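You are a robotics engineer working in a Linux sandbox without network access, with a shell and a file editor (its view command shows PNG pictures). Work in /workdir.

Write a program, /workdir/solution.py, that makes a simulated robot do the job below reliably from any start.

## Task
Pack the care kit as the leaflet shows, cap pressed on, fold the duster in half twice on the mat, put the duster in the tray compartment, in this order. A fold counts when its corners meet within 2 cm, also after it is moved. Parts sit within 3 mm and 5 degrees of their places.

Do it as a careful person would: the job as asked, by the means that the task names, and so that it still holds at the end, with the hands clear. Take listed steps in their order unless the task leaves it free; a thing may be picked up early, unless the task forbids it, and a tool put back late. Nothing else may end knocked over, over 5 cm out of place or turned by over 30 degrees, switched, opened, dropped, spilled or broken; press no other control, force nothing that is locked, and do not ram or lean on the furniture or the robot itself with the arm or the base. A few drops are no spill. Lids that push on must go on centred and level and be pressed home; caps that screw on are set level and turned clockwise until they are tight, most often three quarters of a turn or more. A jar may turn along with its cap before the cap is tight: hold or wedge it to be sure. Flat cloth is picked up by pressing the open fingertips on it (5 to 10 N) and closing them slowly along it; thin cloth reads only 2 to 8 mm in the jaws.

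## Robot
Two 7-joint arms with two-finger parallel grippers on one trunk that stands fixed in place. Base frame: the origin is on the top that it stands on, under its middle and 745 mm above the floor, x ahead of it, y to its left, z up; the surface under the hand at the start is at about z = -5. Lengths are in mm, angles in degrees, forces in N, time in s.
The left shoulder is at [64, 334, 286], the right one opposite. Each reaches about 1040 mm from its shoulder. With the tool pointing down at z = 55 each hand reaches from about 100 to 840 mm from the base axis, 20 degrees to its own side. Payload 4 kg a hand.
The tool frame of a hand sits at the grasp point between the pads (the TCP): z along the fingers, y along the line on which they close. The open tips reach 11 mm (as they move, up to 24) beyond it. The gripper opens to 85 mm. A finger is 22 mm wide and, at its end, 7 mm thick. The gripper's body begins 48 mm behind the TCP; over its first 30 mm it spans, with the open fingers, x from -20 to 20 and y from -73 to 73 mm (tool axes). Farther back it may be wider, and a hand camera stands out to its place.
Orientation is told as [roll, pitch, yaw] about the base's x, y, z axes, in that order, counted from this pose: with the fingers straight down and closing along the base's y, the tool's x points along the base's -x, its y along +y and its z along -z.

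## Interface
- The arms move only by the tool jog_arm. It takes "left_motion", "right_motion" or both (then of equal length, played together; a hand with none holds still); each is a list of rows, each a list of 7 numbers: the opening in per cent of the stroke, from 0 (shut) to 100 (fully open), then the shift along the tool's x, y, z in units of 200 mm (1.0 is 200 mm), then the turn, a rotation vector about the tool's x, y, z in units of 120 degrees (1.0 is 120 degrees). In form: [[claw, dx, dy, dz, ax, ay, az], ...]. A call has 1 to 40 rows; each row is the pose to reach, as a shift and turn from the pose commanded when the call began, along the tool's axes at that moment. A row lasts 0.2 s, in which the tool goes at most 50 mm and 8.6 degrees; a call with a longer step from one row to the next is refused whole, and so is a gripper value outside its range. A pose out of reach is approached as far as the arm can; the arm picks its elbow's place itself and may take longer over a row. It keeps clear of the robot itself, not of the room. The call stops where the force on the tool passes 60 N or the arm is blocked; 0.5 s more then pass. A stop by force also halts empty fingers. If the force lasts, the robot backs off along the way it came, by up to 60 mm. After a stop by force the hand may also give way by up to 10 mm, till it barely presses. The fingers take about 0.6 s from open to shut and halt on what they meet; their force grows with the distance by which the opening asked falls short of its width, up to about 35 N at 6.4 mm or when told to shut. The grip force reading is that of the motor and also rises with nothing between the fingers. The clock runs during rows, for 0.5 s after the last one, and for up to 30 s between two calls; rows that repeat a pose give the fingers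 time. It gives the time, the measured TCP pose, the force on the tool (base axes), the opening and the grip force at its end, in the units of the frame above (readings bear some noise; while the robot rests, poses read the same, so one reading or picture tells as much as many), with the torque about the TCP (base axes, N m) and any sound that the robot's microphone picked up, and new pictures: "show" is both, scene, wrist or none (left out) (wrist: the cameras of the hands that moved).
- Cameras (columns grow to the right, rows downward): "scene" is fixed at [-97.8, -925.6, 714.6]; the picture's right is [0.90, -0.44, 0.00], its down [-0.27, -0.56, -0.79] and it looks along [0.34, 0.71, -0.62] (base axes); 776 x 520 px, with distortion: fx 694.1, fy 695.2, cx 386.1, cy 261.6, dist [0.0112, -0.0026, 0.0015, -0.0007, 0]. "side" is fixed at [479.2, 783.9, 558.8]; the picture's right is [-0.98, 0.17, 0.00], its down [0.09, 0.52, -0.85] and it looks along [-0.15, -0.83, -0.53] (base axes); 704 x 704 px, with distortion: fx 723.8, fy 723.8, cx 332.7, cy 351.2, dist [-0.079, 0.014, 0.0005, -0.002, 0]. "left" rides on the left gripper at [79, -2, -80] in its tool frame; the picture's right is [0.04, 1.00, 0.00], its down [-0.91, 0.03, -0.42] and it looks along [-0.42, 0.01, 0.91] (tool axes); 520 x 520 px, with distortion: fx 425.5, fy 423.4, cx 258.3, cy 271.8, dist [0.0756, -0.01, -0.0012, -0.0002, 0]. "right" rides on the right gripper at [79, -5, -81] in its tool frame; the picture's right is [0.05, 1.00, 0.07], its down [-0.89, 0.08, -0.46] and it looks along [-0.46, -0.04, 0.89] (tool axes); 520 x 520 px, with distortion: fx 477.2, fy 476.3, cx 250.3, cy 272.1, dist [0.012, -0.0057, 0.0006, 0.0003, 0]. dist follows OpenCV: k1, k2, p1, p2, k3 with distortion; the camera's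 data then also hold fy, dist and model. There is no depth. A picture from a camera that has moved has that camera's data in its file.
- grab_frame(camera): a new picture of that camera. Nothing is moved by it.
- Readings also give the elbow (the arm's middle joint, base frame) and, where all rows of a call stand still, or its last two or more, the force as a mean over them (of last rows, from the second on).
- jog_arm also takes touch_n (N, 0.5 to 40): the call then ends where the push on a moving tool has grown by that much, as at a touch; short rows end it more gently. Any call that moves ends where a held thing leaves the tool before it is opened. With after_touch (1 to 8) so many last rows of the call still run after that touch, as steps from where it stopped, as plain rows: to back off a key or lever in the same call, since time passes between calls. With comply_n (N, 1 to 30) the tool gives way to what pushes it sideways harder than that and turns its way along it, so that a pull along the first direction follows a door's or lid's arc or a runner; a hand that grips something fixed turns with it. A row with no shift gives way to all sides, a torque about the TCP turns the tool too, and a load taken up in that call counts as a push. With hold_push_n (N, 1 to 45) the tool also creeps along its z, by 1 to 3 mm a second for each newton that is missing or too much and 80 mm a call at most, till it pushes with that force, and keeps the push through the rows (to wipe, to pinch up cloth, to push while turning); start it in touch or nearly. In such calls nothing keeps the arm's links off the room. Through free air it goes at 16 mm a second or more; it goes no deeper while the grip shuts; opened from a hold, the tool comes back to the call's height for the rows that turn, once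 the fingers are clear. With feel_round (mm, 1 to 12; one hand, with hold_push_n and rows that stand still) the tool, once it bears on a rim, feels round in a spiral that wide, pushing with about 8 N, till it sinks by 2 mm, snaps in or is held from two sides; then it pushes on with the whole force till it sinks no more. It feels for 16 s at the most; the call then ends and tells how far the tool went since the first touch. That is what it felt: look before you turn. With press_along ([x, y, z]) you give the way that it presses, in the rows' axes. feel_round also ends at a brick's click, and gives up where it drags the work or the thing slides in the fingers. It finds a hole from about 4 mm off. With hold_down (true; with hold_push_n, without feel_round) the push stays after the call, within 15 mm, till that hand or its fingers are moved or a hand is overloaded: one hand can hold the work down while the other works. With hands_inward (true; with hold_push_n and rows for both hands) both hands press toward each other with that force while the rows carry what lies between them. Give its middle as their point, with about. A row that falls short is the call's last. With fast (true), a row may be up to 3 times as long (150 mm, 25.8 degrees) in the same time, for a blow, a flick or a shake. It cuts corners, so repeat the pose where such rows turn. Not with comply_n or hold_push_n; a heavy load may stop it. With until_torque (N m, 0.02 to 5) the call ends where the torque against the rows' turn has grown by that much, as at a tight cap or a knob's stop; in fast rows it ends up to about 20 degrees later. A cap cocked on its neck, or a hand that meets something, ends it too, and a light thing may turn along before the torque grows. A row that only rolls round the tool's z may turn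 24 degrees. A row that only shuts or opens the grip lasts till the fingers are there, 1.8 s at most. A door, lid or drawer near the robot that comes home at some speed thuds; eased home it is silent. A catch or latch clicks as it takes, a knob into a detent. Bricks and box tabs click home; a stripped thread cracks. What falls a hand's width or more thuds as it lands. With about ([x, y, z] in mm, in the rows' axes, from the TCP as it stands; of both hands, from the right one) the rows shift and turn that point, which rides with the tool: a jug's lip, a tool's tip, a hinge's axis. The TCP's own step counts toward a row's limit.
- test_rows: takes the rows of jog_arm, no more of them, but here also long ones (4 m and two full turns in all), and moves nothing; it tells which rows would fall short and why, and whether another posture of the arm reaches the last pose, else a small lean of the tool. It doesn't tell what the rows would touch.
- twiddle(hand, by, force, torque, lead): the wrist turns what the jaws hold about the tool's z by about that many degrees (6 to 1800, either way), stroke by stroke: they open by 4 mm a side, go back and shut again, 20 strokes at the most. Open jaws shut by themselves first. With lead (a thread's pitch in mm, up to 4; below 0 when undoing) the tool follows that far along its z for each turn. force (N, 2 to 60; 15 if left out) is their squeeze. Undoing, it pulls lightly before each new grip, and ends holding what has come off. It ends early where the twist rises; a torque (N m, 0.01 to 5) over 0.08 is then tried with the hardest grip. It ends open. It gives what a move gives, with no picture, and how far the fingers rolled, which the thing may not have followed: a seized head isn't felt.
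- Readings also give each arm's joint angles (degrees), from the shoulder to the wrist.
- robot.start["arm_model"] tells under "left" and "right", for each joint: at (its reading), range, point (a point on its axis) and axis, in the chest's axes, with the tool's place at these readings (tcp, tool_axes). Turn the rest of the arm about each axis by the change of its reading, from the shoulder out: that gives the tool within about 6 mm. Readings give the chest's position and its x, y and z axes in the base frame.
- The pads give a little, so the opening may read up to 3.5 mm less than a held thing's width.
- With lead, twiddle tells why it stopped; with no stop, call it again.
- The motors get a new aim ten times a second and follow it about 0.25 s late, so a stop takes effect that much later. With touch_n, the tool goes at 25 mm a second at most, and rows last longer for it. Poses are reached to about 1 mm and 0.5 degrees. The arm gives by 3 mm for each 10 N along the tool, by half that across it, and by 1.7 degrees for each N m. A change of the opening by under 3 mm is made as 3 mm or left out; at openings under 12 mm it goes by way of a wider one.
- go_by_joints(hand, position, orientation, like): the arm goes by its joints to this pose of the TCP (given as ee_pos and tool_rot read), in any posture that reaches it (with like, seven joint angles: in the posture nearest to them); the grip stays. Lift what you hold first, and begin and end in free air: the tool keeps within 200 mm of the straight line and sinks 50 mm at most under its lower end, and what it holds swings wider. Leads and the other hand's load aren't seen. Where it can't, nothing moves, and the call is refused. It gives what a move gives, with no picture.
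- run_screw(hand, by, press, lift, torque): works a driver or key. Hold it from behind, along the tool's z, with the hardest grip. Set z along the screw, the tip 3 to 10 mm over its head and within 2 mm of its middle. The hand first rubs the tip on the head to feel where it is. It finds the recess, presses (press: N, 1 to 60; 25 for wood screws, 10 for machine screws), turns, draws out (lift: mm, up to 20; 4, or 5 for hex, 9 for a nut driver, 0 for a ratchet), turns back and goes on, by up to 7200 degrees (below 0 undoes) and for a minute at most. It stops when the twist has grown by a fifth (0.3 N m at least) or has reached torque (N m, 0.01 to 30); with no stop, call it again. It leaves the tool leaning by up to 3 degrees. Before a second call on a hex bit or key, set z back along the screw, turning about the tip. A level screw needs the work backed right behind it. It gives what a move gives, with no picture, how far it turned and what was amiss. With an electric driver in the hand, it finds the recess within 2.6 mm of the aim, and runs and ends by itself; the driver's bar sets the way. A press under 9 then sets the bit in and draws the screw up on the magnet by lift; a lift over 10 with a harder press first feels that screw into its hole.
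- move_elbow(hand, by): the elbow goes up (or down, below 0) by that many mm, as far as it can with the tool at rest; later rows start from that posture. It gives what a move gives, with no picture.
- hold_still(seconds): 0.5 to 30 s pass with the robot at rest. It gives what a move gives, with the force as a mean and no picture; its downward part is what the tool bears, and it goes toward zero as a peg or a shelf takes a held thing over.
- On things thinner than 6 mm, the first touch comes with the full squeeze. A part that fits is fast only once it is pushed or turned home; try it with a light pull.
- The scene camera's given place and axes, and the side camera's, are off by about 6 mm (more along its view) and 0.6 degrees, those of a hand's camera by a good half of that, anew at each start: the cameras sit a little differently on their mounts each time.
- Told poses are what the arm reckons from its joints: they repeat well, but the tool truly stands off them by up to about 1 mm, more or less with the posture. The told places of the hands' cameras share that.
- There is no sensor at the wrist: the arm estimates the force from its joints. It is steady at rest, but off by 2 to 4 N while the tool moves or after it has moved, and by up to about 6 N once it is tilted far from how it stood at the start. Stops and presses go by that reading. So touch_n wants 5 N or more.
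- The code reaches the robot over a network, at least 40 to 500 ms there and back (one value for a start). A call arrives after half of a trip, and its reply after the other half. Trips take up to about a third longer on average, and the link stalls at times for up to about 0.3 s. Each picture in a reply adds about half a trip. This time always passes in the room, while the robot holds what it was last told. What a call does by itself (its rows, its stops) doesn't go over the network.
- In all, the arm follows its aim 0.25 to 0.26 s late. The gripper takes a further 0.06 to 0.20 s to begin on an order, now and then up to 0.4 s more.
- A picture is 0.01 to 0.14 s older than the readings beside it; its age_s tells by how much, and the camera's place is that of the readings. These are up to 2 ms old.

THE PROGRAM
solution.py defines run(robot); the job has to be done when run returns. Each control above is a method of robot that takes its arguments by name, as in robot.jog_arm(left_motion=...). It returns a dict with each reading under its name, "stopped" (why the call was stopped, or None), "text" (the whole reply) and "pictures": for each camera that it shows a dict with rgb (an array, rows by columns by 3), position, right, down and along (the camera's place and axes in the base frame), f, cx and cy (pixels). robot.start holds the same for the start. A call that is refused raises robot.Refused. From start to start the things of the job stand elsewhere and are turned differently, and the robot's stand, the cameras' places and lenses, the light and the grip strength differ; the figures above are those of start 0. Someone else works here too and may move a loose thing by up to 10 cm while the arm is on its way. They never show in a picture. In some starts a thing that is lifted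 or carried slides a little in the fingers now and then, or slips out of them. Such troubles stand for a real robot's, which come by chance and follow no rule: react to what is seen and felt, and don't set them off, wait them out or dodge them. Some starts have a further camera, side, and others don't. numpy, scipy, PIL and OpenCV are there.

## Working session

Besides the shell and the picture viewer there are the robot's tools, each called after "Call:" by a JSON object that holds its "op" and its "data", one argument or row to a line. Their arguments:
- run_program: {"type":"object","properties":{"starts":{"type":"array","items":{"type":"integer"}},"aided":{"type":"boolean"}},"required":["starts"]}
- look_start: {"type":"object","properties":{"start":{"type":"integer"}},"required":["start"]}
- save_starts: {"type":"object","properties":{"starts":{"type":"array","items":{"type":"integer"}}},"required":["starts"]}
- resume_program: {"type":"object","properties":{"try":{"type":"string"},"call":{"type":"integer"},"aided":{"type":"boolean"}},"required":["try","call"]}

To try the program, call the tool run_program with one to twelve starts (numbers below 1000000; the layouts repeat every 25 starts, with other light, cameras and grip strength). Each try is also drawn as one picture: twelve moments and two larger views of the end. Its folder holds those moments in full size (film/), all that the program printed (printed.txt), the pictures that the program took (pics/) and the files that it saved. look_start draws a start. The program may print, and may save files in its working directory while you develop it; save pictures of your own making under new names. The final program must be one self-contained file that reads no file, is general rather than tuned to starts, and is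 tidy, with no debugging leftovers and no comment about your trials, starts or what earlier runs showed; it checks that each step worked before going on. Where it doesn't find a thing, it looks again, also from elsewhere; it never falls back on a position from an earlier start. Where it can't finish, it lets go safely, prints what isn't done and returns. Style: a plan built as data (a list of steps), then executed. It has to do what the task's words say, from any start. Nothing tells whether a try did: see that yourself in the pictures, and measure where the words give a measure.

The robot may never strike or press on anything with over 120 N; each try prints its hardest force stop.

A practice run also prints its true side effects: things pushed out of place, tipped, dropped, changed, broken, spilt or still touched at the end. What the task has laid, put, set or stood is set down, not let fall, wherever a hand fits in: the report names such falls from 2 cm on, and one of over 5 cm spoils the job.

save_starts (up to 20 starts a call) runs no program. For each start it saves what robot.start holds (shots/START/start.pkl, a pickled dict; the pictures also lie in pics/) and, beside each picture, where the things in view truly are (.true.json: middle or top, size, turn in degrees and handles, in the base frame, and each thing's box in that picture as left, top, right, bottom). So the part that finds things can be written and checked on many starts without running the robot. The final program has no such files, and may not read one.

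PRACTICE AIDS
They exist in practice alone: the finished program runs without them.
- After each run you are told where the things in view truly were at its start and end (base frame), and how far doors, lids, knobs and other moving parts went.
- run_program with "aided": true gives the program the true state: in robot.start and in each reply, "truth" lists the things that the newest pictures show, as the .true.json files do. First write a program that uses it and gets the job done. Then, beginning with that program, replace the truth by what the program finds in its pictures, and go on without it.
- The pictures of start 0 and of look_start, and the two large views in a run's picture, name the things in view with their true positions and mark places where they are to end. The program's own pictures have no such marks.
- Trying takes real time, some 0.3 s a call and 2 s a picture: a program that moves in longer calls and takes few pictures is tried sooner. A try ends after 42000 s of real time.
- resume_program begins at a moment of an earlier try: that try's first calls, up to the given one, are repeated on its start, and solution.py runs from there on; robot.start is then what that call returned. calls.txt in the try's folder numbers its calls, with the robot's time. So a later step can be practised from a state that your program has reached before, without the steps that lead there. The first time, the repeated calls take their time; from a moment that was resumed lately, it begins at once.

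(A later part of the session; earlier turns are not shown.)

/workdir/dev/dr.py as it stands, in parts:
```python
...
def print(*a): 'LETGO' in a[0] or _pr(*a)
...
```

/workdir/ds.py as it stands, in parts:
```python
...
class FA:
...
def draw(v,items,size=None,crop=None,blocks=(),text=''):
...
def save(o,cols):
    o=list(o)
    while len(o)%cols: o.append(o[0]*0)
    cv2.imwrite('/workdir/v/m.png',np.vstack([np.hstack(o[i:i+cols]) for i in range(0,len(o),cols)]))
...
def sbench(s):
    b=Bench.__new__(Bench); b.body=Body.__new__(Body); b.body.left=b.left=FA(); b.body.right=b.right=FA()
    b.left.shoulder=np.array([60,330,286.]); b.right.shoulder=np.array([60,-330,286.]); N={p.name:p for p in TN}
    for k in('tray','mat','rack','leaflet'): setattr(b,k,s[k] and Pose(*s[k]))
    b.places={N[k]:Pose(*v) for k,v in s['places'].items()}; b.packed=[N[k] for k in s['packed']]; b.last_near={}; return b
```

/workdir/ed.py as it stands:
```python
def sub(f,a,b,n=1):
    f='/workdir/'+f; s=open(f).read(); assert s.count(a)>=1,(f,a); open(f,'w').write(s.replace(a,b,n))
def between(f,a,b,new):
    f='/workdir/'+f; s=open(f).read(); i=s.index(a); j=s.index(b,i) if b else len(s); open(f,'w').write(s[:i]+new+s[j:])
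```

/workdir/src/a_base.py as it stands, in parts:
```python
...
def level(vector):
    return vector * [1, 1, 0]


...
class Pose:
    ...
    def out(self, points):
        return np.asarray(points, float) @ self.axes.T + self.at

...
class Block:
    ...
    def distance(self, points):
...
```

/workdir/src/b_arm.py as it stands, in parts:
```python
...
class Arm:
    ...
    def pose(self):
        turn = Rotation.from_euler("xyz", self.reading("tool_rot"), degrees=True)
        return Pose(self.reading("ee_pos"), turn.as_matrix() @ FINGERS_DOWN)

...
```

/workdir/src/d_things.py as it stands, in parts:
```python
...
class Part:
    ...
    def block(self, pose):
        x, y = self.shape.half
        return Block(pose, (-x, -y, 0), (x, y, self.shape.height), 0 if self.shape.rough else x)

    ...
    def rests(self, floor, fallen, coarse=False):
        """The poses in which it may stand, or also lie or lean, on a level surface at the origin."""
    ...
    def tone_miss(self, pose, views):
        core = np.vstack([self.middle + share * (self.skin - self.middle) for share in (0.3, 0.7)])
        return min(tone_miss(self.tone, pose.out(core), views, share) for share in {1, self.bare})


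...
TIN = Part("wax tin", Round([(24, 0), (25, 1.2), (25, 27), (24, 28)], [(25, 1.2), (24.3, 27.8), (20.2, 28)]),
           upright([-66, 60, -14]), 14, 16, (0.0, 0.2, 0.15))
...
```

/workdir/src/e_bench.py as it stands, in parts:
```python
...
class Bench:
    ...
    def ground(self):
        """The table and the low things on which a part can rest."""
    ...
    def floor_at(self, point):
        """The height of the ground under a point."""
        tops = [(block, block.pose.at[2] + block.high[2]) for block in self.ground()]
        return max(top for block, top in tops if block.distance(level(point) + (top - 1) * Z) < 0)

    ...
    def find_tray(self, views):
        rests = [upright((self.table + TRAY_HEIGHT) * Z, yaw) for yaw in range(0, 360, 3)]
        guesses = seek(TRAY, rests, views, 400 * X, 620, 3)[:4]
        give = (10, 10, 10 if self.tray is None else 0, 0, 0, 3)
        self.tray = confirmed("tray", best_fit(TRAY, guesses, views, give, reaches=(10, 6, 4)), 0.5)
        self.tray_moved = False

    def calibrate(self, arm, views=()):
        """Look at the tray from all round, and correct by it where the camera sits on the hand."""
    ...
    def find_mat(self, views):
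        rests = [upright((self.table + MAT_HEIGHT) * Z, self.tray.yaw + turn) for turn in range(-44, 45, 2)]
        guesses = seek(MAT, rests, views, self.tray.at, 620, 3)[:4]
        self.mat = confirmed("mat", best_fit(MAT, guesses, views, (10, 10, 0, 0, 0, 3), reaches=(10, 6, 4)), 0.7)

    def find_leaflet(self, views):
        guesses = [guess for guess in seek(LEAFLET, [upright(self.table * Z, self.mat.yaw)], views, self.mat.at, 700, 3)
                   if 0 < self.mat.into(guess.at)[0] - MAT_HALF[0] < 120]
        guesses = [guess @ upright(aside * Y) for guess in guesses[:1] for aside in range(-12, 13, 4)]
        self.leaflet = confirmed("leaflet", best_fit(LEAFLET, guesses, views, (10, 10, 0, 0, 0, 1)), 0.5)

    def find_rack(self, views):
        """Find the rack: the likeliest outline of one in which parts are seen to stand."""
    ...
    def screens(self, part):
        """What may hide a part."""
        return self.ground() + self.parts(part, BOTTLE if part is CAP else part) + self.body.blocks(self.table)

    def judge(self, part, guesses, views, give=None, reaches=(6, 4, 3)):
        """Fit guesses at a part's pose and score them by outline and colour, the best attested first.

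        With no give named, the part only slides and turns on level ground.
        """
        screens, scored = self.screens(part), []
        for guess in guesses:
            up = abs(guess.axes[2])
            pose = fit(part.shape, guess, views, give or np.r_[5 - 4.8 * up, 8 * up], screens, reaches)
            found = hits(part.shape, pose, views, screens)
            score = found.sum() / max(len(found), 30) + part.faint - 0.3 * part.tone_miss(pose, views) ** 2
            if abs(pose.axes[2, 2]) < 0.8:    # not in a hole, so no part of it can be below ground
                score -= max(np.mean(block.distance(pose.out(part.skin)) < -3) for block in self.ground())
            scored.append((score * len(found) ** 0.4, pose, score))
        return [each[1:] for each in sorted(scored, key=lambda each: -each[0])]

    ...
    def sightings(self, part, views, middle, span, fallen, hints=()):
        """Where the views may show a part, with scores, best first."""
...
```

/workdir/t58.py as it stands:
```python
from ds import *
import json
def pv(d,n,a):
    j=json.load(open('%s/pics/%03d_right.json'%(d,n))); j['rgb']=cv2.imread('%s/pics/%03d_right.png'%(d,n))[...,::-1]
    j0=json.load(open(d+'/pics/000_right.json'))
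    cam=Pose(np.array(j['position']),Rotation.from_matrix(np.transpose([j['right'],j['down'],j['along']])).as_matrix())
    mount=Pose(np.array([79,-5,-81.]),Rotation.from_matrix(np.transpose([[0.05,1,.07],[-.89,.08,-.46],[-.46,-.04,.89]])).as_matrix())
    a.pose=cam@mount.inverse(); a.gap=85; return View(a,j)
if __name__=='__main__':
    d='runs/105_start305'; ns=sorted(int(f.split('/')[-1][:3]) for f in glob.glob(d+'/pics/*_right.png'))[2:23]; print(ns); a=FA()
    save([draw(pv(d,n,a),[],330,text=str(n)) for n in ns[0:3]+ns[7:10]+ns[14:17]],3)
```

```bash
cd /workdir && cat src/a_base.py src/b_arm.py
```

```text
"""Pack the care kit, fold the duster twice on the mat and lay it in the tray's compartment.

Lengths are in mm, angles in degrees and forces in N. The frames of the tray and of the mat have
x pointing away from the robot, y to its left and z up.
"""
from contextlib import suppress
from dataclasses import dataclass, replace
from functools import cached_property, lru_cache
from itertools import islice, permutations, product

import cv2
import numpy as np
from scipy.optimize import linear_sum_assignment
from scipy.spatial.transform import Rotation

X, Y, Z = np.eye(3)
FINGERS_DOWN = np.diag([-1.0, 1.0, -1.0])


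class Trouble(Exception):
    """A step did not work out."""


class Refusal(Trouble):
    """A move could not be begun."""


# ---------------------------------------------------------------------------------------------
# Geometry
# ---------------------------------------------------------------------------------------------

def norm(vector):
    return np.linalg.norm(vector, axis=-1)


def unit(vector):
    return vector / np.maximum(norm(vector), 1e-9)[..., None]


def level(vector):
    return vector * [1, 1, 0]


def bearing(vector):
    return np.degrees(np.arctan2(vector[1], vector[0]))


def wrap(angle, period=360):
    return (angle + period / 2) % period - period / 2


def sin(angle):
    return np.sin(np.radians(angle))


def cos(angle):
    return np.cos(np.radians(angle))


def spin(rotation_vector):
    return cv2.Rodrigues(np.radians(np.asarray(rotation_vector, float)))[0]


def spin_of(axes):
    return Rotation.from_matrix(axes).as_rotvec(degrees=True)


def hand_axes(yaw, pitch=0.0):
    """Tool axes with the fingers down, tipped about their closing line (camera up if above 0)."""
    return spin(yaw * Z) @ spin(pitch * Y) @ FINGERS_DOWN


@dataclass(frozen=True)
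class Pose:
    """A frame: its origin and, as columns, its axes."""
    at: np.ndarray
    axes: np.ndarray

    def __matmul__(self, other):
        return Pose(self.out(other.at), self.axes @ other.axes)

    def __add__(self, shift):
        return Pose(self.at + shift, self.axes)

    def out(self, points):
        return np.asarray(points, float) @ self.axes.T + self.at

    def into(self, points):
        return (points - self.at) @ self.axes

    def inverse(self):
        return Pose(-self.at @ self.axes, self.axes.T)

    def turned(self, rotation_vector):
        return Pose(self.at, spin(rotation_vector) @ self.axes)

    def toward(self, other, share):
        return Pose(self.at + share * (other.at - self.at),
                    self.axes @ spin(share * spin_of(self.axes.T @ other.axes)))

    @property
    def yaw(self):
        return bearing(self.axes[:, 0])


def upright(at, yaw=0.0):
    return Pose(np.asarray(at, float), spin(yaw * Z))


@dataclass(frozen=True)
class Block:
    """A box that the hands keep clear of; its edges along z are rounded."""
    pose: Pose
    low: tuple
    high: tuple
    rounding: float = 0.0

    @cached_property
    def top(self):
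        return self.pose.out(list(product(*zip(self.low, self.high))))[:, 2].max()

    def distance(self, points):
        local = self.pose.into(points)
        beyond = np.maximum(self.low - local, local - self.high)
        across = beyond[..., :2] + self.rounding
        side = norm(np.maximum(across, 0)) + np.minimum(across.max(-1), 0) - self.rounding
        end = beyond[..., 2]
        return np.hypot(np.maximum(side, 0), np.maximum(end, 0)) + np.minimum(np.maximum(side, end), 0)


def pillar(at, radius, bottom, top):
    return Block(upright(level(at)), (-radius, -radius, bottom), (radius, radius, top), radius)


def box_skin(low, high, spacing):
    """Points on the faces of a box."""
    ticks = [np.linspace(a, b, int(np.ceil((b - a) / spacing)) + 1) for a, b in zip(low, high)]
    grid = np.stack(np.meshgrid(*ticks), -1).reshape(-1, 3)
    return grid[(np.isclose(grid, low) | np.isclose(grid, high)).any(1)]


def ring(radius, height, count):
    angles = (np.arange(count) + 0.5) * 360 / count
    return np.c_[radius * cos(angles), radius * sin(angles), np.full(count, height)]


# ---------------------------------------------------------------------------------------------
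# The arms
# ---------------------------------------------------------------------------------------------

STROKE = 85.0
PAD_HALF_WIDTH, TIP_THICKNESS = 11.0, 7.5
LINK_RADIUS = 46.0


def tip_reach(gap):
    """How far the fingertips stand beyond the TCP; they swing on a linkage."""
    return np.sqrt(57.1 ** 2 - (gap / 2 - 5) ** 2) - 32.6


def finger_boxes(gap):
    """Pad, back and knuckle of both fingers, each as its low and high corner in the tool frame."""
    inner, tip = gap / 2, tip_reach(gap)
    boxes = [((-11, inner, tip - 40), (11, inner + TIP_THICKNESS, tip)),
             ((-11, inner + 7, tip - 40), (11, inner + 14, tip - 6)),
             ((-16, inner, tip - 70), (16, inner + 31, tip - 39))]
    return boxes + [((a[0], -b[1], a[2]), (b[0], -a[1], b[2])) for a, b in boxes]


@lru_cache(None)
def hand_skin(gap):
    """Points on the fingers, linkage, palm, counterweight, cameras and wrist, in the tool frame."""
    linkage = 64 + gap / 8
    boxes = [((-10, -linkage, -90), (10, linkage, -50)), ((-20, -42, -100), (20, 42, -48)),
             ((-55, -16, -119), (-30, 16, -82)), ((63, -13, -115), (97, 13, -83)),
             ((35, -46, -165), (80, 46, -142))]
    return np.vstack([box_skin(*box, 8) for box in finger_boxes(gap)]
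                     + [box_skin(*box, 16) for box in boxes]
                     + [ring(39 if z > -260 else 55, z, 14) for z in range(-100, -350, -20)])


class Arm:
    """One arm: its readings, and its kinematics with the elbow straight above the reach."""

    def __init__(self, body, name):
        self.body, self.name = body, name
        model = body.reply["arm_model"][name]
        points = np.array(model["point"]) + body.reply["chest position"]
        self.shoulder = level(points[0]) + points[1, 2] * Z
        self.upper, self.fore = norm(points[3] - points[1]), norm(points[5] - points[3])
        self.hand = norm(np.subtract(model["tcp"], model["point"][5]))
        self.sense = np.sign(model["axis"][0][2])
        self.limits = np.array(model["range"])
        self.aim = self.pose
        self.aim_gap = min(self.gap, STROKE)
        self.load = np.empty((0, 3))
        self.camera_error = upright(np.zeros(3))
        self.mount = self.pose.inverse() @ self.look().camera

    def reading(self, key):
        return np.array(self.body.reply[f"{self.name}_{key}"], float)

    @property
    def pose(self):
        turn = Rotation.from_euler("xyz", self.reading("tool_rot"), degrees=True)
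        return Pose(self.reading("ee_pos"), turn.as_matrix() @ FINGERS_DOWN)

    @property
    def gap(self):
        return float(self.reading("finger_gap"))

    @property
    def holds_something(self):
        return self.aim_gap == 0 and self.gap > 0.7

    def joints_for(self, pose):
        wrist = pose.at - self.hand * pose.axes[:, 2] - self.shoulder
        stretch = (wrist @ wrist - self.upper ** 2 - self.fore ** 2) / (2 * self.upper * self.fore)
        elbow = np.degrees(np.arccos(np.clip(stretch, -1, 1)))
        lift = bearing([wrist[2], norm(wrist[:2])]) - bearing(
            [self.upper + self.fore * cos(elbow), self.fore * sin(elbow)])
        rest = (spin(bearing(wrist) * Z) @ spin((lift + elbow) * Y)).T @ pose.axes * [-1, -1, 1]
        twist = wrap(bearing(rest[:, 2]), 180)
        rest = spin(-twist * Z) @ rest
        bend, roll = bearing([rest[2, 2], rest[0, 2]]), bearing([rest[1, 1], rest[1, 0]])
        return np.array([self.sense * bearing(wrist), lift, 0, elbow,
                         -self.sense * twist, bend, -self.sense * roll])

    def pose_for(self, joints):
        twists = joints[::2] * self.sense * [1, -1, -1, -1]
        at, axes = self.shoulder, np.eye(3)
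        for twist, bend, length in zip(twists, joints[1::2], (self.upper, self.fore, self.hand)):
            axes = axes @ spin(twist * Z) @ spin(bend * Y)
            at = at + length * axes[:, 2]
        return Pose(at, axes @ spin(twists[3] * Z) * [-1, -1, 1])

    def links(self, joints):
        """Points along the middle of the upper arm and the forearm."""
        upper, fore = (spin(self.sense * joints[0] * Z) @ spin(bend * Y) @ Z for bend in np.cumsum(joints[[1, 3]]))
        shares = np.linspace(0, 1, 10)[1:, None]
        return self.shoulder + np.vstack([shares * self.upper * upper, self.upper * upper + shares * self.fore * fore])

    def slack(self, pose):
        """Degrees left to the nearest joint limit; a nearly straight elbow counts as one."""
        joints = self.joints_for(pose)
        return min((joints - self.limits[:, 0]).min(), (self.limits[:, 1] - joints).min(),
                   (joints[3] - 14) / 2)

    def move(self, *waypoints, **options):
        return self.body.move({self: waypoints}, **options)

    def set_gap(self, gap, rows=2):
        self.move((self.aim, gap), rows=rows, dwell=1)

    def settle(self, pose):
        """Go to a pose nearby and take out what the joints' friction leaves over."""
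        for _ in range(4):
            self.aim = self.pose
            self.move(pose, step=20, dwell=1)
            self.check()
            if norm(self.pose.at - pose.at) < 0.3:
                break

    def swing(self, pose):
        """Go to a pose by the joints, in the planned posture."""
        angles = Rotation.from_matrix(pose.axes @ FINGERS_DOWN).as_euler("xyz", degrees=True)
        reply = self.body.call("go_by_joints", hand=self.name, position=pose.at.tolist(),
                               orientation=angles.tolist(), like=self.joints_for(pose).tolist())
        self.aim = self.pose if reply["stopped"] else pose
        self.check()

    def check(self):
        if self.body.reply["stopped"]:
            raise Trouble(f"the {self.name} arm was stopped: {self.body.reply['stopped']}")

    def clearance(self, poses, blocks, gap=None, load=None):
        """The least distance from the hand and its load, at these poses, to the blocks."""
        skin = np.vstack([hand_skin(round(self.aim_gap if gap is None else gap)),
                          self.load if load is None else load])
        points = np.vstack([pose.out(skin) for pose in poses])
        coarse = points[::12]
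        near = [block for block in blocks if block.distance(coarse).min() < 90]
        return min([block.distance(points).min() for block in near], default=50.0)

    def raised(self, pose, height, radius, straight):
        """The pose moved up to a height and out from the arm's column, where it is short of them."""
        outward = level(pose.at - self.shoulder)
        return Pose(pose.at + max(0, height - pose.at[2]) * Z + max(0, radius - norm(outward)) * unit(outward),
                    hand_axes(bearing(pose.axes[:, 1]) - 90) if straight else pose.axes)

    def sweep(self, start, end):
        """The tool's poses while the joints go evenly from one set of angles to another."""
        count = int(np.abs((end - start) * [3, 3, 2, 3, 1, 2, 0.8]).max() / 6) + 3
        return [self.pose_for(joints) for joints in np.linspace(start, end, count)]

    def detours(self, start, goal):
        """Chains of poses to go by, the plainest first: above both ends, swung round, or with the arm drawn in."""
        floor = min(start.at[2], goal.at[2])
        for straight, rise, radius in product((False, True), (0, 40, 80, 130, 200, 280), (0, 180, 320)):
            yield [self.raised(pose, floor + rise, radius, straight) for pose in (start, goal)]
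        for rise in (0, 80, 160):
            first, last = (self.raised(pose, floor + rise, 0, False) for pose in (start, goal))
            for a, b in permutations(map(self.joints_for, (first, last))):
                yield [first, self.pose_for(np.r_[a[0], b[1:]]), last]
        for share, rise, elbow in product((0.3, 0.6, 1), (0, 50, 100), (110, 80)):
            ends = [pose + rise * Z for pose in (start, goal)]
            drawn = [self.pose_for(joints + share * np.r_[0, -joints[1], 0, elbow - joints[3], 0, 0, 0])
                     for joints in map(self.joints_for, ends)]
            yield [ends[0], *drawn, ends[1]]
            yield [ends[0], drawn[0], *(self.raised(pose, 0, 0, True) for pose in drawn), drawn[1], ends[1]]

    def route(self, goal, blocks):
        """The plainest chain of joint moves to the goal that stays clear of the blocks, if there is one."""
        start, here = self.pose, self.reading("joint angles")
        wanted = min(20, self.clearance([start, self.pose_for(here), goal], blocks) - 2)
        best, widest = None, min(3, wanted)
        for vias in self.detours(start, goal):
            route = [via for via in vias if min(norm(via.at - start.at), norm(via.at - goal.at)) > 5] + [goal]
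            if any(self.slack(via) < 0 for via in route[:-1]):
                continue
            stops = [here] + [self.joints_for(pose) for pose in route]
            room = self.clearance([pose for a, b in zip(stops, stops[1:]) for pose in self.sweep(a, b)], blocks)
            if room >= wanted:
                return route
            if room > widest:
                best, widest = route, room
        return best

    def glide(self, pose):
        """Go to a pose slowly, in rows along the way that the joints would take. Tells whether it got there."""
        arrived = self.move(*self.sweep(self.joints_for(self.aim), self.joints_for(pose))[1:], step=22)
        self.check()
        return arrived

    def travel(self, goal, blocks):
        """Go to a pose by a clear way; where there is none from here, by way of a pose ahead of the shoulder."""
        route, ahead = self.route(goal, blocks), Pose(self.shoulder + 280 * X, hand_axes(180))
        if not route and self.clearance([ahead], blocks) > 20:
            self.follow(self.route(ahead, blocks))
            route = self.route(goal, blocks)
        self.follow(route)

    def follow(self, route):
        """Go through a chain of poses; a load is carried slowly."""
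        if not route:
            raise Refusal(f"the {self.name} arm has no clear way")
        for pose in route:
            try:
                if not (len(self.load) and self.glide(pose)):
                    self.swing(pose)
            except Refusal:
                if not self.glide(pose):
                    raise

    def look(self):
        return View(self, self.body.robot.grab_frame(camera=self.name)["pictures"][self.name])

    def blocks(self):
        """Its hand, cameras and links, for the other arm to keep clear of."""
        return [Block(self.pose, (-45, -75, -330), (45, 75, -45), 30), Block(self.pose, (-16, -60, -45), (16, 60, 25)),
                Block(self.pose, (-55, -46, -165), (97, 46, -83)),
                *(pillar(point, LINK_RADIUS, point[2] - LINK_RADIUS, point[2] + LINK_RADIUS)
                  for point in self.links(self.joints_for(self.pose))[1::2])]


class Body:
    """The robot: both arms, their cameras and the latest readings."""

    def __init__(self, robot):
        self.robot, self.reply = robot, robot.start
        self.left, self.right = Arm(self, "left"), Arm(self, "right")

    def call(self, control, **arguments):
        try:
            self.reply = getattr(self.robot, control)(**arguments)
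        except self.robot.Refused as refusal:
            raise Refusal(f"{control} was refused: {refusal}") from None
        return self.reply

    def move(self, paths, step=40.0, rows=1, dwell=0, **options):
        """Lead hands together along straight lines through waypoints: poses or (pose, gap) pairs.

        Each leg takes at least so many rows, of at most one step each. Tells whether all were run.
        """
        tracks = {arm: [(arm.aim, arm.aim_gap)] for arm in paths}
        for ends in zip(*paths.values()):
            legs = [(track, *track[-1], *(end if isinstance(end, tuple) else (end, track[-1][1])))
                    for track, end in zip(tracks.values(), ends)]
            count = int(np.ceil(max(max(rows, norm(b.at - a.at) / step, norm(spin_of(a.axes.T @ b.axes)) / 8)
                                    for _, a, _, b, _ in legs)))
            for track, a, gap_a, b, gap_b in legs:
                track += [(a.toward(b, share), gap_a + share * (gap_b - gap_a))
                          for share in np.arange(1, count + 1) / count]
        tracks = {arm: track[1:] + track[-1:] * dwell for arm, track in tracks.items()}
        for first in range(0, max(map(len, tracks.values())), 40):
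            motions = {}
            for arm, track in tracks.items():
                batch, back = track[first:first + 40], arm.aim.inverse()
                motions[f"{arm.name}_motion"] = [
                    np.r_[np.clip(100 * gap / STROKE, 0, 100), (back @ pose).at / 200,
                          spin_of((back @ pose).axes) / 120].tolist() for pose, gap in batch]
                arm.aim, arm.aim_gap = batch[-1]
            reply = self.call("jog_arm", **motions, **options)
            cut_short = bool(reply["stopped"]) or "out of reach" in reply["text"]
            if cut_short or "hold_push_n" in options:
                for arm in paths:
                    arm.aim = arm.pose
            if cut_short:
                return False
        return True

    def blocks(self, table):
        """The robot's own columns, foot plates, shoulders and middle post."""
        blocks = [pillar(np.zeros(3), 47, table, 400), Block(upright(np.zeros(3)), (-80, -25, 60), (80, 25, 135))]
        for arm in (self.left, self.right):
            blocks += [pillar(arm.shoulder, 48, table, 330), pillar(arm.shoulder, 75, 190, 335),
                       Block(upright(level(arm.shoulder)), (-56, -56, table), (56, 56, 1))]
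        return blocks
```

```bash
cd /workdir && export OMP_NUM_THREADS=1 && cat > t60.py <<'E'
from t58 import *
def setup(V):
    b=sbench(dict(tray=None,mat=None,rack=None,leaflet=None,places={},packed=[])); b.find_tray(V[:3])
    it=iter(V[3:]); b.look_at=lambda*a,**k:[next(it)]; b.calibrate(V[0].arm,V[:3]); b.find_mat(V[:3]); b.find_leaflet(V[:3]); return b
def nums(d): return sorted(int(f.split('/')[-1][:3]) for f in glob.glob(d+'/pics/*_right.png'))
if __name__=='__main__':
    d='runs/106_start417'; a=FA()
    save([draw(pv(d,n,a),[],260,text=str(n)) for n in [143,146,151,171,174,177,181,184,189,204,208,211,215,218,223,238,242,247,271,275]],5)
E
python3 t60.py; sed -n 150,205p runs/106_start417/calls.txt | cut -c1-150
```

```text
150 355.2 s jog_arm
151 355.6 s grab_frame
152 381.1 s jog_arm
153 392.5 s go_by_joints
154 393.4 s jog_arm
155 393.8 s grab_frame
156 395.1 s jog_arm
157 396.4 s jog_arm
158 397.5 s jog_arm
159 398.8 s jog_arm
160 401.6 s jog_arm
161 404.8 s jog_arm
162 406.6 s jog_arm
163 408.0 s jog_arm
164 409.7 s jog_arm
165 410.7 s jog_arm
166 412.7 s jog_arm
167 417.4 s go_by_joints
168 418.4 s jog_arm
169 418.7 s grab_frame
170 423.9 s go_by_joints
171 424.9 s jog_arm
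172 425.2 s grab_frame
173 430.6 s go_by_joints
174 431.7 s jog_arm
175 432.0 s grab_frame
176 449.8 s go_by_joints
177 450.8 s jog_arm
178 451.1 s grab_frame
179 456.7 s go_by_joints
180 457.8 s jog_arm
181 458.1 s grab_frame
182 483.1 s jog_arm
183 494.4 s go_by_joints
184 495.5 s jog_arm
185 495.8 s grab_frame
186 497.5 s jog_arm
187 499.2 s jog_arm
188 503.9 s go_by_joints
189 504.9 s jog_arm
190 505.3 s grab_frame
191 510.6 s go_by_joints
192 511.6 s jog_arm
193 511.9 s grab_frame
194 517.3 s go_by_joints
195 518.3 s jog_arm
196 518.7 s grab_frame
197 535.8 s go_by_joints
198 536.8 s jog_arm
199 537.1 s grab_frame
200 542.7 s go_by_joints
201 543.7 s jog_arm
202 544.0 s grab_frame
203 569.3 s jog_arm
204 580.6 s go_by_joints
205 581.6 s jog_arm
```

View /workdir/v/m.png

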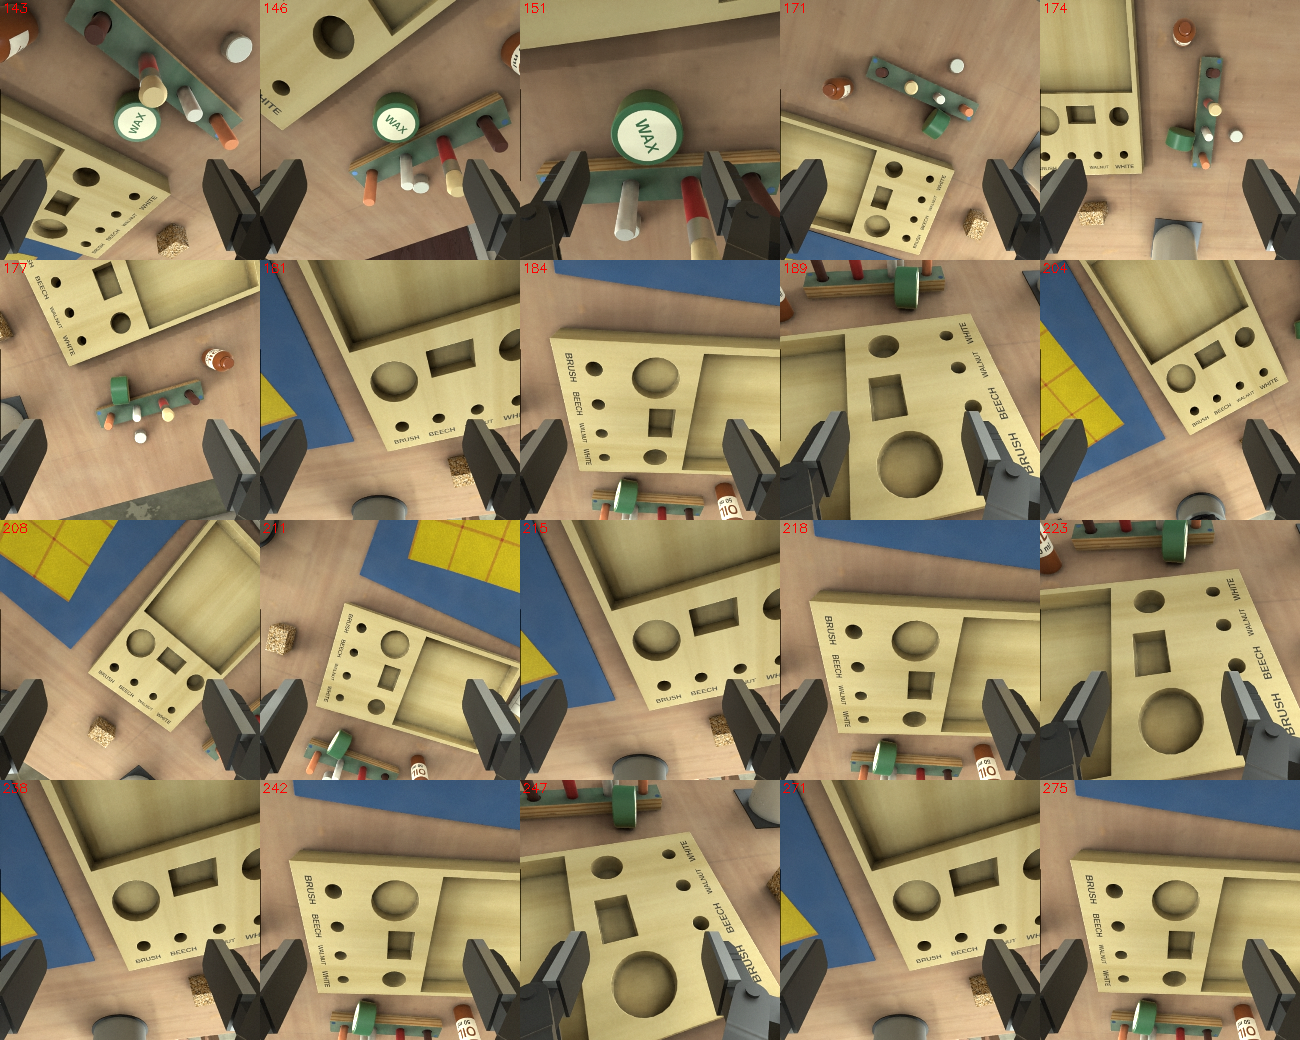

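```bash
cd /workdir && export OMP_NUM_THREADS=1 && cat > t61.py <<'E'
from t60 import *
d='runs/106_start417'; a=FA(); N=nums(d)
b=setup([pv(d,n,a) for n in N[2:9]])
V=[pv(d,n,a) for n in N[9:20]]; R=[pv(d,n,a) for n in N[20:22]]
import itertools; it=itertools.cycle(R); b.look_at=lambda*a,**k:[next(it)]
b.find_rack(V); print(b.table,b.tray.at,b.rack.at,b.rack.yaw,[p.name for p in b.places])
pickle.dump(({k:(getattr(b,k).at,getattr(b,k).axes) for k in('tray','mat','rack','leaflet')}|dict(places={p.name:(q.at,q.axes) for p,q in b.places.items()},packed=[]),(a.camera_error.at,a.camera_error.axes)),open('/tmp/b417.pkl','wb'))
o=[]
for ns,mid,span in (((132,135,139),(330,-303,0),230),((143,146),(330,-303,0),70),((171,174,177),(330,-303,0),230),((181,184),b.tray.out(TIN.seat.at),70),((215,218),b.tray.out(TIN.seat.at),70)):
    W=[pv(d,n,a) for n in ns]; mid=np.array(mid,float)
    hints=[rest + level(mid) for rest in TIN.rests(b.floor_at(mid), True, coarse=True)] if span==70 else []
    S=b.sightings(TIN,W,mid,span,True,hints)
    print(ns)
    for p,s in S[:4]: print('  ',p.out(TIN.middle),p.axes[:,2],round(s,2),round(TIN.tone_miss(p,W),2))
    o+=[draw(v,[(TIN.shape,S[0][0])],260,(S[0][0].out(TIN.middle),50),b.screens(TIN),str(ns)) for v in W[:2]]
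save(o,4)
E
python3 t61.py
```

```text
-0.7060562763586233 [ 383.   -121.99   29.29] [ 351.61 -348.49   17.29] 4.4164941833353275 ['white wax stick', 'walnut wax stick', 'beech wax stick', 'wax brush']
(132, 135, 139)
   [ 340.68 -295.8    13.48] [0. 0. 1.] 0.78 0.55
   [ 464.14 -489.82   26.61] [0.97 0.23 0.1 ] 0.23 0.73
   [ 307.25 -343.83   31.3 ] [ 0. -0. -1.] 0.1 0.45
   [ 359.88 -346.54   31.29] [ 0. -0. -1.] 0.1 0.54
(143, 146)
   [ 340.39 -296.26   12.77] [0. 0. 1.] 0.71 0.61
   [ 347.58 -345.83   31.28] [ 0. -0. -1.] 0.12 0.42
   [ 393.69 -340.26   31.27] [ 0. -0. -1.] 0.1 0.53
   [ 295.9  -339.96   31.29] [ 0. -0. -1.] 0.1 0.4
(171, 174, 177)
   [ 306.05 -308.27   23.95] [-0.99  0.13  0.  ] 0.69 0.47
   [ 286.46 -318.68   23.92] [0.04 1.   0.  ] 0.15 0.41
   [ 104.77 -346.53   23.92] [0.03 1.   0.  ] 0.13 0.39
   [ 333.61 -156.36   53.88] [0.99 0.16 0.  ] 0.12 0.87
(181, 184)
   [308.03 -73.01  15.98] [-0.03 -0.03 -1.  ] 0.63 0.78
   [318.88 -96.49  53.92] [-0.97 -0.24  0.  ] 0.0 0.82
   [ 245.57 -122.62   53.88] [-0.  1.  0.] -0.01 0.64
   [323.5  -40.63  53.88] [0.99 0.14 0.  ] -0.02 0.72
(215, 218)
   [308.17 -72.8   16.22] [-0.03 -0.04 -1.  ] 0.58 0.78
   [342.13 -82.16  43.3 ] [ 0. -0. -1.] 0.01 0.73
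   [ 256.62 -114.62   43.29] [ 0. -0. -1.] -0.02 0.7
   [326.26 -39.61  53.88] [-0.98 -0.22  0.  ] -0.03 0.72
```

View /workdir/v/m.png

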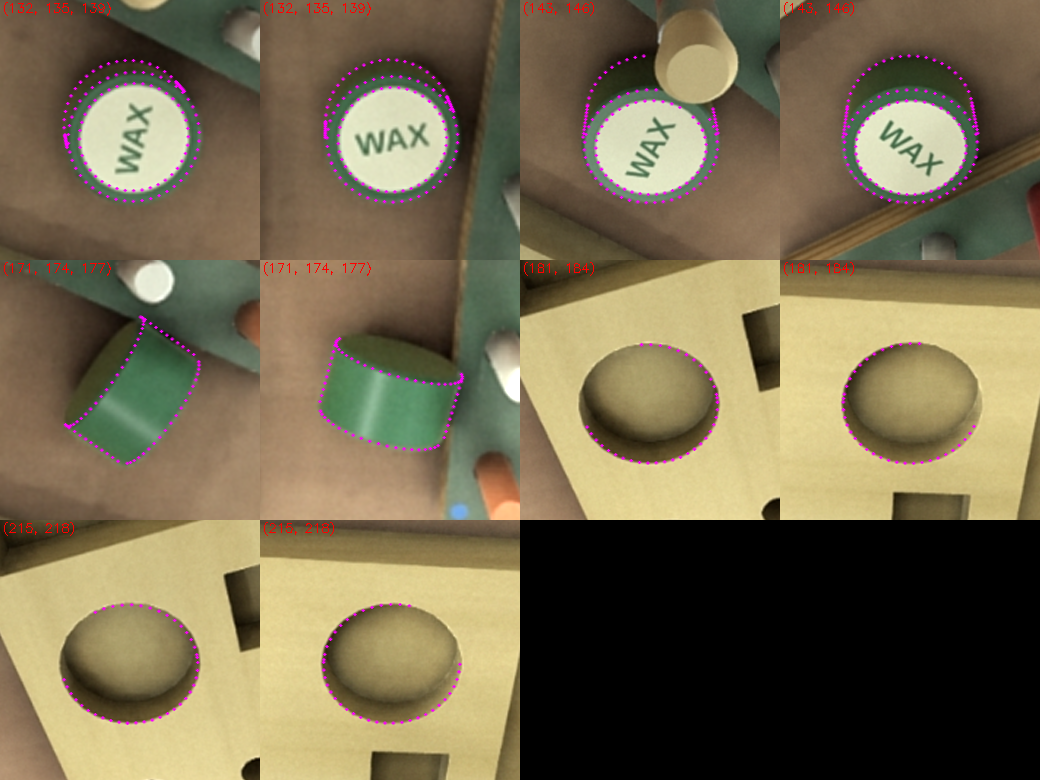

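```bash
cd /workdir && export OMP_NUM_THREADS=1 && python3 - <<'E'
from ed import *
sub('src/e_bench.py','''            if abs(pose.axes[2, 2]) < 0.8:    # not in a hole, so no part of it can be below ground
                score -= max(np.mean(block.distance(pose.out(part.skin)) < -3) for block in self.ground())
''','''            hole = part.depth * (abs(pose.axes[2, 2]) > 0.8)    # how far it can be below ground
            score -= max(np.mean(block.distance(pose.out(part.skin) + hole * Z) < -3) for block in self.ground())
''')
E
python3 t61.py | tail -10; sed -n 412,440p runs/106_start419/calls.txt; ls runs/10[789]*; cat runs/107*/printed.txt; cat mx.sh mf.sh rep.sh; ls dev; wc -l dev/*.py
```

```text
(181, 184)
   [308.03 -73.01  15.98] [-0.03 -0.03 -1.  ] 0.13 0.78
   [318.88 -96.49  53.92] [-0.97 -0.24  0.  ] 0.0 0.82
   [ 245.57 -122.62   53.88] [-0.  1.  0.] -0.01 0.64
   [323.5  -40.63  53.88] [0.99 0.14 0.  ] -0.02 0.72
(215, 218)
   [308.17 -72.8   16.22] [-0.03 -0.04 -1.  ] 0.08 0.78
   [342.13 -82.16  43.3 ] [ 0. -0. -1.] 0.01 0.73
   [ 256.62 -114.62   43.29] [ 0. -0. -1.] -0.02 0.7
   [326.26 -39.61  53.88] [-0.98 -0.22  0.  ] -0.03 0.72
412 676.1 s jog_arm
413 676.2 s grab_frame
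414 678.5 s jog_arm
415 687.6 s go_by_joints
416 689.3 s jog_arm
417 694.6 s go_by_joints
418 695.5 s jog_arm
419 695.6 s grab_frame
420 696.8 s jog_arm
421 698.2 s jog_arm
422 700.9 s jog_arm
423 703.2 s jog_arm
424 704.6 s jog_arm
425 712.2 s jog_arm
426 715.8 s jog_arm
427 717.8 s jog_arm
428 724.0 s jog_arm
429 728.3 s jog_arm
430 730.3 s jog_arm
431 736.9 s jog_arm
432 738.3 s jog_arm
433 739.6 s jog_arm
434 741.0 s jog_arm
435 745.5 s go_by_joints
436 747.3 s jog_arm
437 751.9 s go_by_joints
438 752.7 s jog_arm
439 752.7 s grab_frame
440 757.6 s go_by_joints
runs/107_start419:
calls.txt
film
film.png
pics
printed.txt
solution.py

runs/108_start419:
calls.txt
film
film.png
pics
printed.txt
solution.py

runs/109_start419:
calls.txt
film
film.png
pics
printed.txt
solution.py
{'left_ee_pos': [338.1, 319.8, 187.7], 'left_finger_gap': 2.3, 'left_finger_force': 18.4, 'right_ee_pos': [379.2, 90.5, 186.8], 'right_finger_gap': 2.3, 'right_finger_force': 8.6}
#!/bin/bash
cd /workdir; ./mk.sh src/[a-z]_*.py dev/hooks.py dev/hooks2.py dev/tb.py dev/ids.py dev/cx.py dev/x.py
#!/bin/bash
cd /workdir; ./mk.sh src/[a-z]_*.py dev/hooks.py dev/hooks2.py dev/cx.py dev/y.py
#!/bin/bash
cd /workdir; n=${1:-$(ls runs | tail -1 | cut -d_ -f1)}; for d in $(ls -dv runs/${n}_*); do echo $d $(grep -E '^#[0-9]+ t' $d/log.txt | tail -1 | cut -d' ' -f1,2) $(grep 'TR proud' $d/log.txt | awk '{printf "%s/%s ",$(NF-2),$(NF-1)}'); grep -E 'REP (!!|CRASH|>)|Error' $d/log.txt | cut -c5-${2:-170}; grep -E '^  File' $d/log.txt | tail -2; done; date
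base0.py
base1.py
cx.py
dr.py
hooks.py
hooks2.py
ids.py
l.py
pack1.py
r1.py
r10.py
r2.py
r3.py
r4.py
r5.py
r6.py
r7.py
r8.py
r9.py
run1.py
run2.py
tb.py
x.py
x_full.py
y.py
   36 dev/base0.py
  156 dev/base1.py
   13 dev/cx.py
   46 dev/dr.py
   30 dev/hooks.py
   43 dev/hooks2.py
    4 dev/ids.py
   32 dev/l.py
   58 dev/pack1.py
    9 dev/r1.py
    4 dev/r10.py
   13 dev/r2.py
   16 dev/r3.py
   28 dev/r4.py
   24 dev/r5.py
   13 dev/r6.py
    4 dev/r7.py
   43 dev/r8.py
   28 dev/r9.py
   74 dev/run1.py
   91 dev/run2.py
   10 dev/tb.py
   24 dev/x.py
   29 dev/x_full.py
   14 dev/y.py
  842 total
```

```bash
cd /workdir && cat mk.sh rs2.sh dev/hooks.py dev/hooks2.py dev/cx.py dev/x.py dev/y.py dev/tb.py; cat runs/107_start419/solution.py; cat runs/106_start419/printed.txt
```

```text
#!/bin/bash
# mk.sh files... : builds solution.py with the arm model embedded (for resumes)
cd /workdir; cat "$@" > solution.py
python3 - <<'F'
import pickle,sys; sys.path.insert(0,'/workdir')
from tu import *
open('/workdir/solution.py','a').write('AM=%r\n'%pickle.dumps(start(0)['arm_model']).hex())
F
python3 /workdir/lint.py
#!/bin/bash
# rs2.sh 'try try ..' step file : resume build for several tries
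cd /workdir; ./mk.sh src/[a-z]_*.py dev/hooks.py dev/hooks2.py dev/cx.py dev/y.py $3
python3 - <<F
import pickle
L=[]
for t in '$1'.split():
    S=pickle.load(open('runs/%s/states.pkl'%t,'rb')); L.append(S['$2']); print(t,L[-1]['n'])
open('solution.py','a').write("ST=pickle.loads(bytes.fromhex(%r))\nPLAN=[Step('load',lambda b,a:load_state(b,min(ST,key=lambda s:norm(s['tcp']-b.right.pose.at))))]+PLAN\n"%pickle.dumps(L).hex())
F

# ---- dev hooks
import pickle, time
_LOG=open('log.txt','w')
def log(*a): _LOG.write(' '.join(str(np.round(x,1).tolist()) if isinstance(x,(np.ndarray,float)) else str(x) for x in a)+'\n'); _LOG.flush()
TRUTH={}
_call=Body.call
def _logged(self,control,**k):
    try: r=_call(self,control,**k)
    except Trouble as e: log('REFUSED',e); raise
    Body.n=getattr(Body,'n',0)+1
    extra=[l[:200] for l in r['text'].split('\n') if not l.startswith(('left_','right_','chest','t:','picture')) and 'joints allow' not in l]
    for h in ('left','right'):
        if h+'_motion' in k or k.get('hand')==h:
            log('#%d t%.1f'%(Body.n,r['t']),control[:3],h[0],{a:b for a,b in k.items() if a in('touch_n','hold_push_n','feel_round','comply_n')} or '',r[h+'_ee_pos'],r[h+'_tool_rot'],'F',r[h+'_force'],'gap',r[h+'_finger_gap'],r[h+'_finger_force'],'q',[round(x) for x in r[h+'_joint angles']],extra or '')
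    return r
Body.call=_logged
class Spy:
    def __init__(s,r):
        s._r=r
        if 'arm_model' not in r.start: r.start['arm_model']=pickle.loads(bytes.fromhex(AM))
        for t in r.start.get('truth',[]): TRUTH[t['name']]=t
    def __getattr__(s,k): return getattr(s._r,k)
    def grab_frame(s,camera):
        r=s._r.grab_frame(camera=camera); Body.n=getattr(Body,'n',0)+1
        for t in r.get('truth',[]):
            o=TRUTH.get(t['name']); TRUTH[t['name']]=t
        Spy.last=r
        log('#%d PIC'%Body.n,camera,getattr(Spy,'tag',''))
        return r

import builtins, traceback, sys
DATA=[]; TN={p:('small wax tin' if p is TIN else p.name) for p in LOOSE+RACKED}
def print(*a): log('REP !!',*[str(x)[:230] for x in a])
def _stack(): return '/'.join(f.name for f in traceback.extract_stack()[:-2] if f.name not in('<module>','run','carry_out','_run','w','_look','<genexpr>','look_at','_co','_judge') and 'solution' in f.filename)
def _look(self):
    Spy.tag=_stack(); p=self.body.robot.grab_frame(camera=self.name)['pictures'][self.name]
    DATA.append(dict(tag=Spy.tag,n=Body.n,pic={**p,'rgb':cv2.imencode('.png',p['rgb'])[1]},truth=Spy.last.get('truth'),hand=self.name,cam=(self.camera_error.at,self.camera_error.axes),
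        reply={k:v for k,v in self.body.reply.items() if k.startswith(('left_','right_'))}))
    return View(self,p)
Arm.look=_look
def terr(part,pose):
    t=TRUTH.get(TN[part])
    return (pose.out(part.middle)-t['centre'],'tilt',round(np.degrees(np.arccos(np.clip(pose.axes[2,2],-1,1)))),t['tilt']) if t else (pose.out(part.middle),'tilt',round(np.degrees(np.arccos(np.clip(pose.axes[2,2],-1,1)))))
def trace(o,name,f):
    g=o[name] if isinstance(o,dict) else getattr(o,name)
    def w(*a,**k):
        t=time.process_time(); r=g(*a,**k); log('TR',name,*f(r,*a,**k),'(%.1fs)'%(time.process_time()-t)); return r
    o.__setitem__(name,w) if isinstance(o,dict) else setattr(o,name,w)
G_=globals()
trace(Bench,'judge',lambda r,b,p,*a,**k:(_stack().split('/')[-2:],p.name,[round(float(x[1]),2) for x in r[:3]],*(terr(p,r[0][0]) if r else ())))
trace(G_,'plan_transfer',lambda r,b,p,*a:(p.name,)+((r.cost,'pitch',round(np.degrees(np.arctan2(r.grip.axes[2,0],-r.grip.axes[2,2])))) if r else (None,)))
trace(G_,'grip_seen',lambda r,p,g,v,*a:(p.name,(g@r.inverse()).at,spin_of((g@r.inverse()).axes),round(support(p.shape,v.tool@r.inverse(),[v]),2)*100,*terr(p,v.tool@r.inverse())))
trace(G_,'proud_by',lambda r,b,p:(p.name,r,TRUTH and TRUTH[TN[p]]['foot_top_z'][0]-TRUTH['wooden tray']['foot_top_z'][1]-p.seat.at[2]))
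def _P(p): return None if p is None else (p.at,p.axes)
def dump_state(b):
    return dict(n=Body.n,cloth=_P(b.cloth),tone=b.cloth_tone,ov=b.overlap,**{k:_P(getattr(b,k)) for k in('tray','mat','rack','leaflet')},places={p.name:_P(q) for p,q in b.places.items()},packed=[p.name for p in b.packed],cam=[_P(b.left.camera_error),_P(b.right.camera_error)],searching=b.searching,tcp=b.right.pose.at)
def load_state(b,s):
    N={p.name:p for p in TN}
    for k in('tray','mat','rack','leaflet'): setattr(b,k,s[k] and Pose(*s[k]))
    b.places={N[k]:Pose(*v) for k,v in s['places'].items()}; b.packed=[N[k] for k in s['packed']]; b.searching=s['searching']
    if s.get('cloth'): b.cloth=Pose(*s['cloth']); b.cloth_tone=s['tone']; b.overlap=s['ov']
    b.left.camera_error,b.right.camera_error=[Pose(*c) for c in s['cam']]
STATES={}
_carry=carry_out
def _co(b,step):
    STATES[step.name]=dump_state(b); log('REP STEP',step.name,'#%d'%Body.n); return _carry(b,step)
carry_out=_co
_run=run
def run(robot):
    try: _run(Spy(robot))
    except Exception: log('REP CRASH',traceback.format_exc()[-900:])
    finally: pickle.dump(DATA,open('data.pkl','wb')); pickle.dump(STATES,open('states.pkl','wb')); log('REP END')

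def corners(b,arm=None):
    (arm or b.right).look(); return np.array(TRUTH['duster']['own_corners'])
def spread(C): return round(max(norm(p-q) for p in C for q in C))
def rep(b,name,frame,arm=None):
    C=corners(b,arm); D=frame.into(C)
    log('REP >',name,spread(C) if spread(C)<200 else '',str(np.round(D-(D.mean(0) if spread(C)<200 else 0)).astype(int).tolist()).replace(' ',''),'top',round(TRUTH['duster']['top_z']-b.mat.at[2])); return C
OV=OB=None; _os=overlap_seen
def overlap_seen(b): G_['OB']=b; G_['OV']=_os(b); return OV
_lo=lay_off
def lay_off(H,line,gap,*a):
    if gap==13: log('REP > overlap',OV,_os(OB),'lean',round(np.degrees(np.arccos(line.axes[2,2]))))
    _lo(H,line,gap,*a)
I_=lambda a:str(np.round(a).astype(int).tolist()).replace(' ','')
TC=lambda:np.array(TRUTH['duster']['own_corners'])
def cloth_bench(b,attempt=0):
    G_['B_']=b; truth_bench(b); T=b.tray
    if 'DRY' not in G_: b.calibrate(b.right); b.mat=b.mat+(b.tray.at[2]-T.at[2])*Z; log('REP > tray',T.into(b.tray.at))
    b.packed=list(TN); G_['V']=VARS.get(sid(b.body.robot),{}); G_.update(V); log('REP > V',*V.items())
_fc=find_cloth
def find_cloth(b,face,d):
    if 'DRY' in G_:
        if face is DUSTER: C=TC(); b.cloth=upright(C.mean(0),b.mat.yaw+wrap(bearing(C[3]-C[0])-b.mat.yaw,90))
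        park(b,b.left); return b.look_at(b.right,b.cloth.at,d,35,10)
    was=b.cloth; v=_fc(b,face,d); C=TC()
    log('REP >',face.name[-5:],spread(C) if spread(C)<150 else '',I_(b.cloth.into(C)[:,:2]),'d',I_(was.into(b.cloth.at)[:2]),'s%.2f c%.2f f%.2f'%(support(face,b.cloth,v),cover(b.cloth.out(face.spots),v,b.cloth_tone),cover(b.cloth.out(face.fringe),v,b.cloth_tone or 9))); return v
def check_unmoved(b,face):
    v=[b.right.look()]; p=fit(face,b.cloth,v,(3,3,2,0,0,1),reaches=(8,5,3),pivot=b.cloth.into(b.right.pose.at)); G_['UM']='um%.2f/%d'%(support(face,p,v),len(hits(face,p,v)))
_pinch=pinch
def pinch(H,l): _pinch(H,l); log('REP > pinch',UM,*[(h.place,h.arm.gap) for h in H])
_take=Scoop.take
def take(s,h,fr):
    _take(s,h,fr); h.arm.look(); log('REP > scoop',UM,h.arm.gap)
Scoop.take=take
PLAN=[Step('bench',cloth_bench)]+[replace(s,attempts=1) for s in PLAN if 'duster' in s.name or 'fold' in s.name]
VARS={}
if "DRY" in G_: check_corners=lambda *a:0; check_stowed=0; PLAN=PLAN[:-1]
I_=lambda a:str(np.round(a).astype(int).tolist()).replace(' ','')
_fc=find_cloth
def find_cloth(b,face,d):
    was=b.cloth; v=_fc(b,face,d); o=[]
    if TRUTH: C=np.array(TRUTH['duster']['own_corners']); o=[spread(C) if spread(C)<150 else '',I_(b.cloth.into(C)[:,:2])]
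    log('REP >',face.name[-5:],*o,'d',I_(was.into(b.cloth.at)[:2]),'s%.2f y%.2f/%.2f'%(support(face,b.cloth,v),np.median(yellowness(b.cloth.out(face.spots),v)),np.quantile(yellowness(b.cloth.out(face.fringe),v),.85)),*NOTE); NOTE.clear(); return v
NOTE=[]
_so=set_overlap
def set_overlap(b,o): NOTE.extend(['ov',float(b.overlap),o]); _so(b,o)
_pinch=pinch
def pinch(H,l): n=Body.n; _pinch(H,l); NOTE.extend(['pinch',Body.n-n]+[h.arm.gap for h in H])
_take=Scoop.take
def take(s,h,fr): _take(s,h,fr); h.arm.look(); NOTE.extend(['scoop',h.arm.gap])
Scoop.take=take

def tpose(n): t=TRUTH[n]; return upright([*t['centre'][:2],t['foot_top_z'][0]],t['yaw'])
def truth_bench(b,attempt=0):
    T=TRUTH; park(b,b.left)
    if not all(k in T for k in list(TN.values())+['mat','tray compartment','duster']): b.look_around(OVERVIEW,600,0)
    z=T['mat']['top'][2]-3; c=T['tray compartment']
    b.tray=upright([*c['top'][:2],z+30],c['yaw']+90)@upright(-70*X); b.mat=upright(T['mat']['top'],T['mat']['yaw']+90)
    b.leaflet=tpose('leaflet').turned(90*Z)@upright(-95*X) if 'leaflet' in T else b.mat@upright([197,-200,-3])
    S=[tpose(TN[p]) for p in RACKED]; b.rack=upright(level(np.mean([s.at for s in S],0))+(z+18)*Z,S[0].yaw+90)
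    b.places={p:tpose(TN[p]) for p in TN if TN[p] in T}; b.searching=False
def run(robot):
    print({k:v for k,v in robot.start.items() if k.endswith(('ee_pos','gap','finger_force'))})
    for c in ('left','scene','side'):
        try: robot.grab_frame(camera=c)
        except robot.Refused: pass
put the duster in the compartment: the fingers do not hold the duster
put the duster in the compartment: the fingers do not hold the duster
check the duster in the compartment: the corners of the duster do not meet
```

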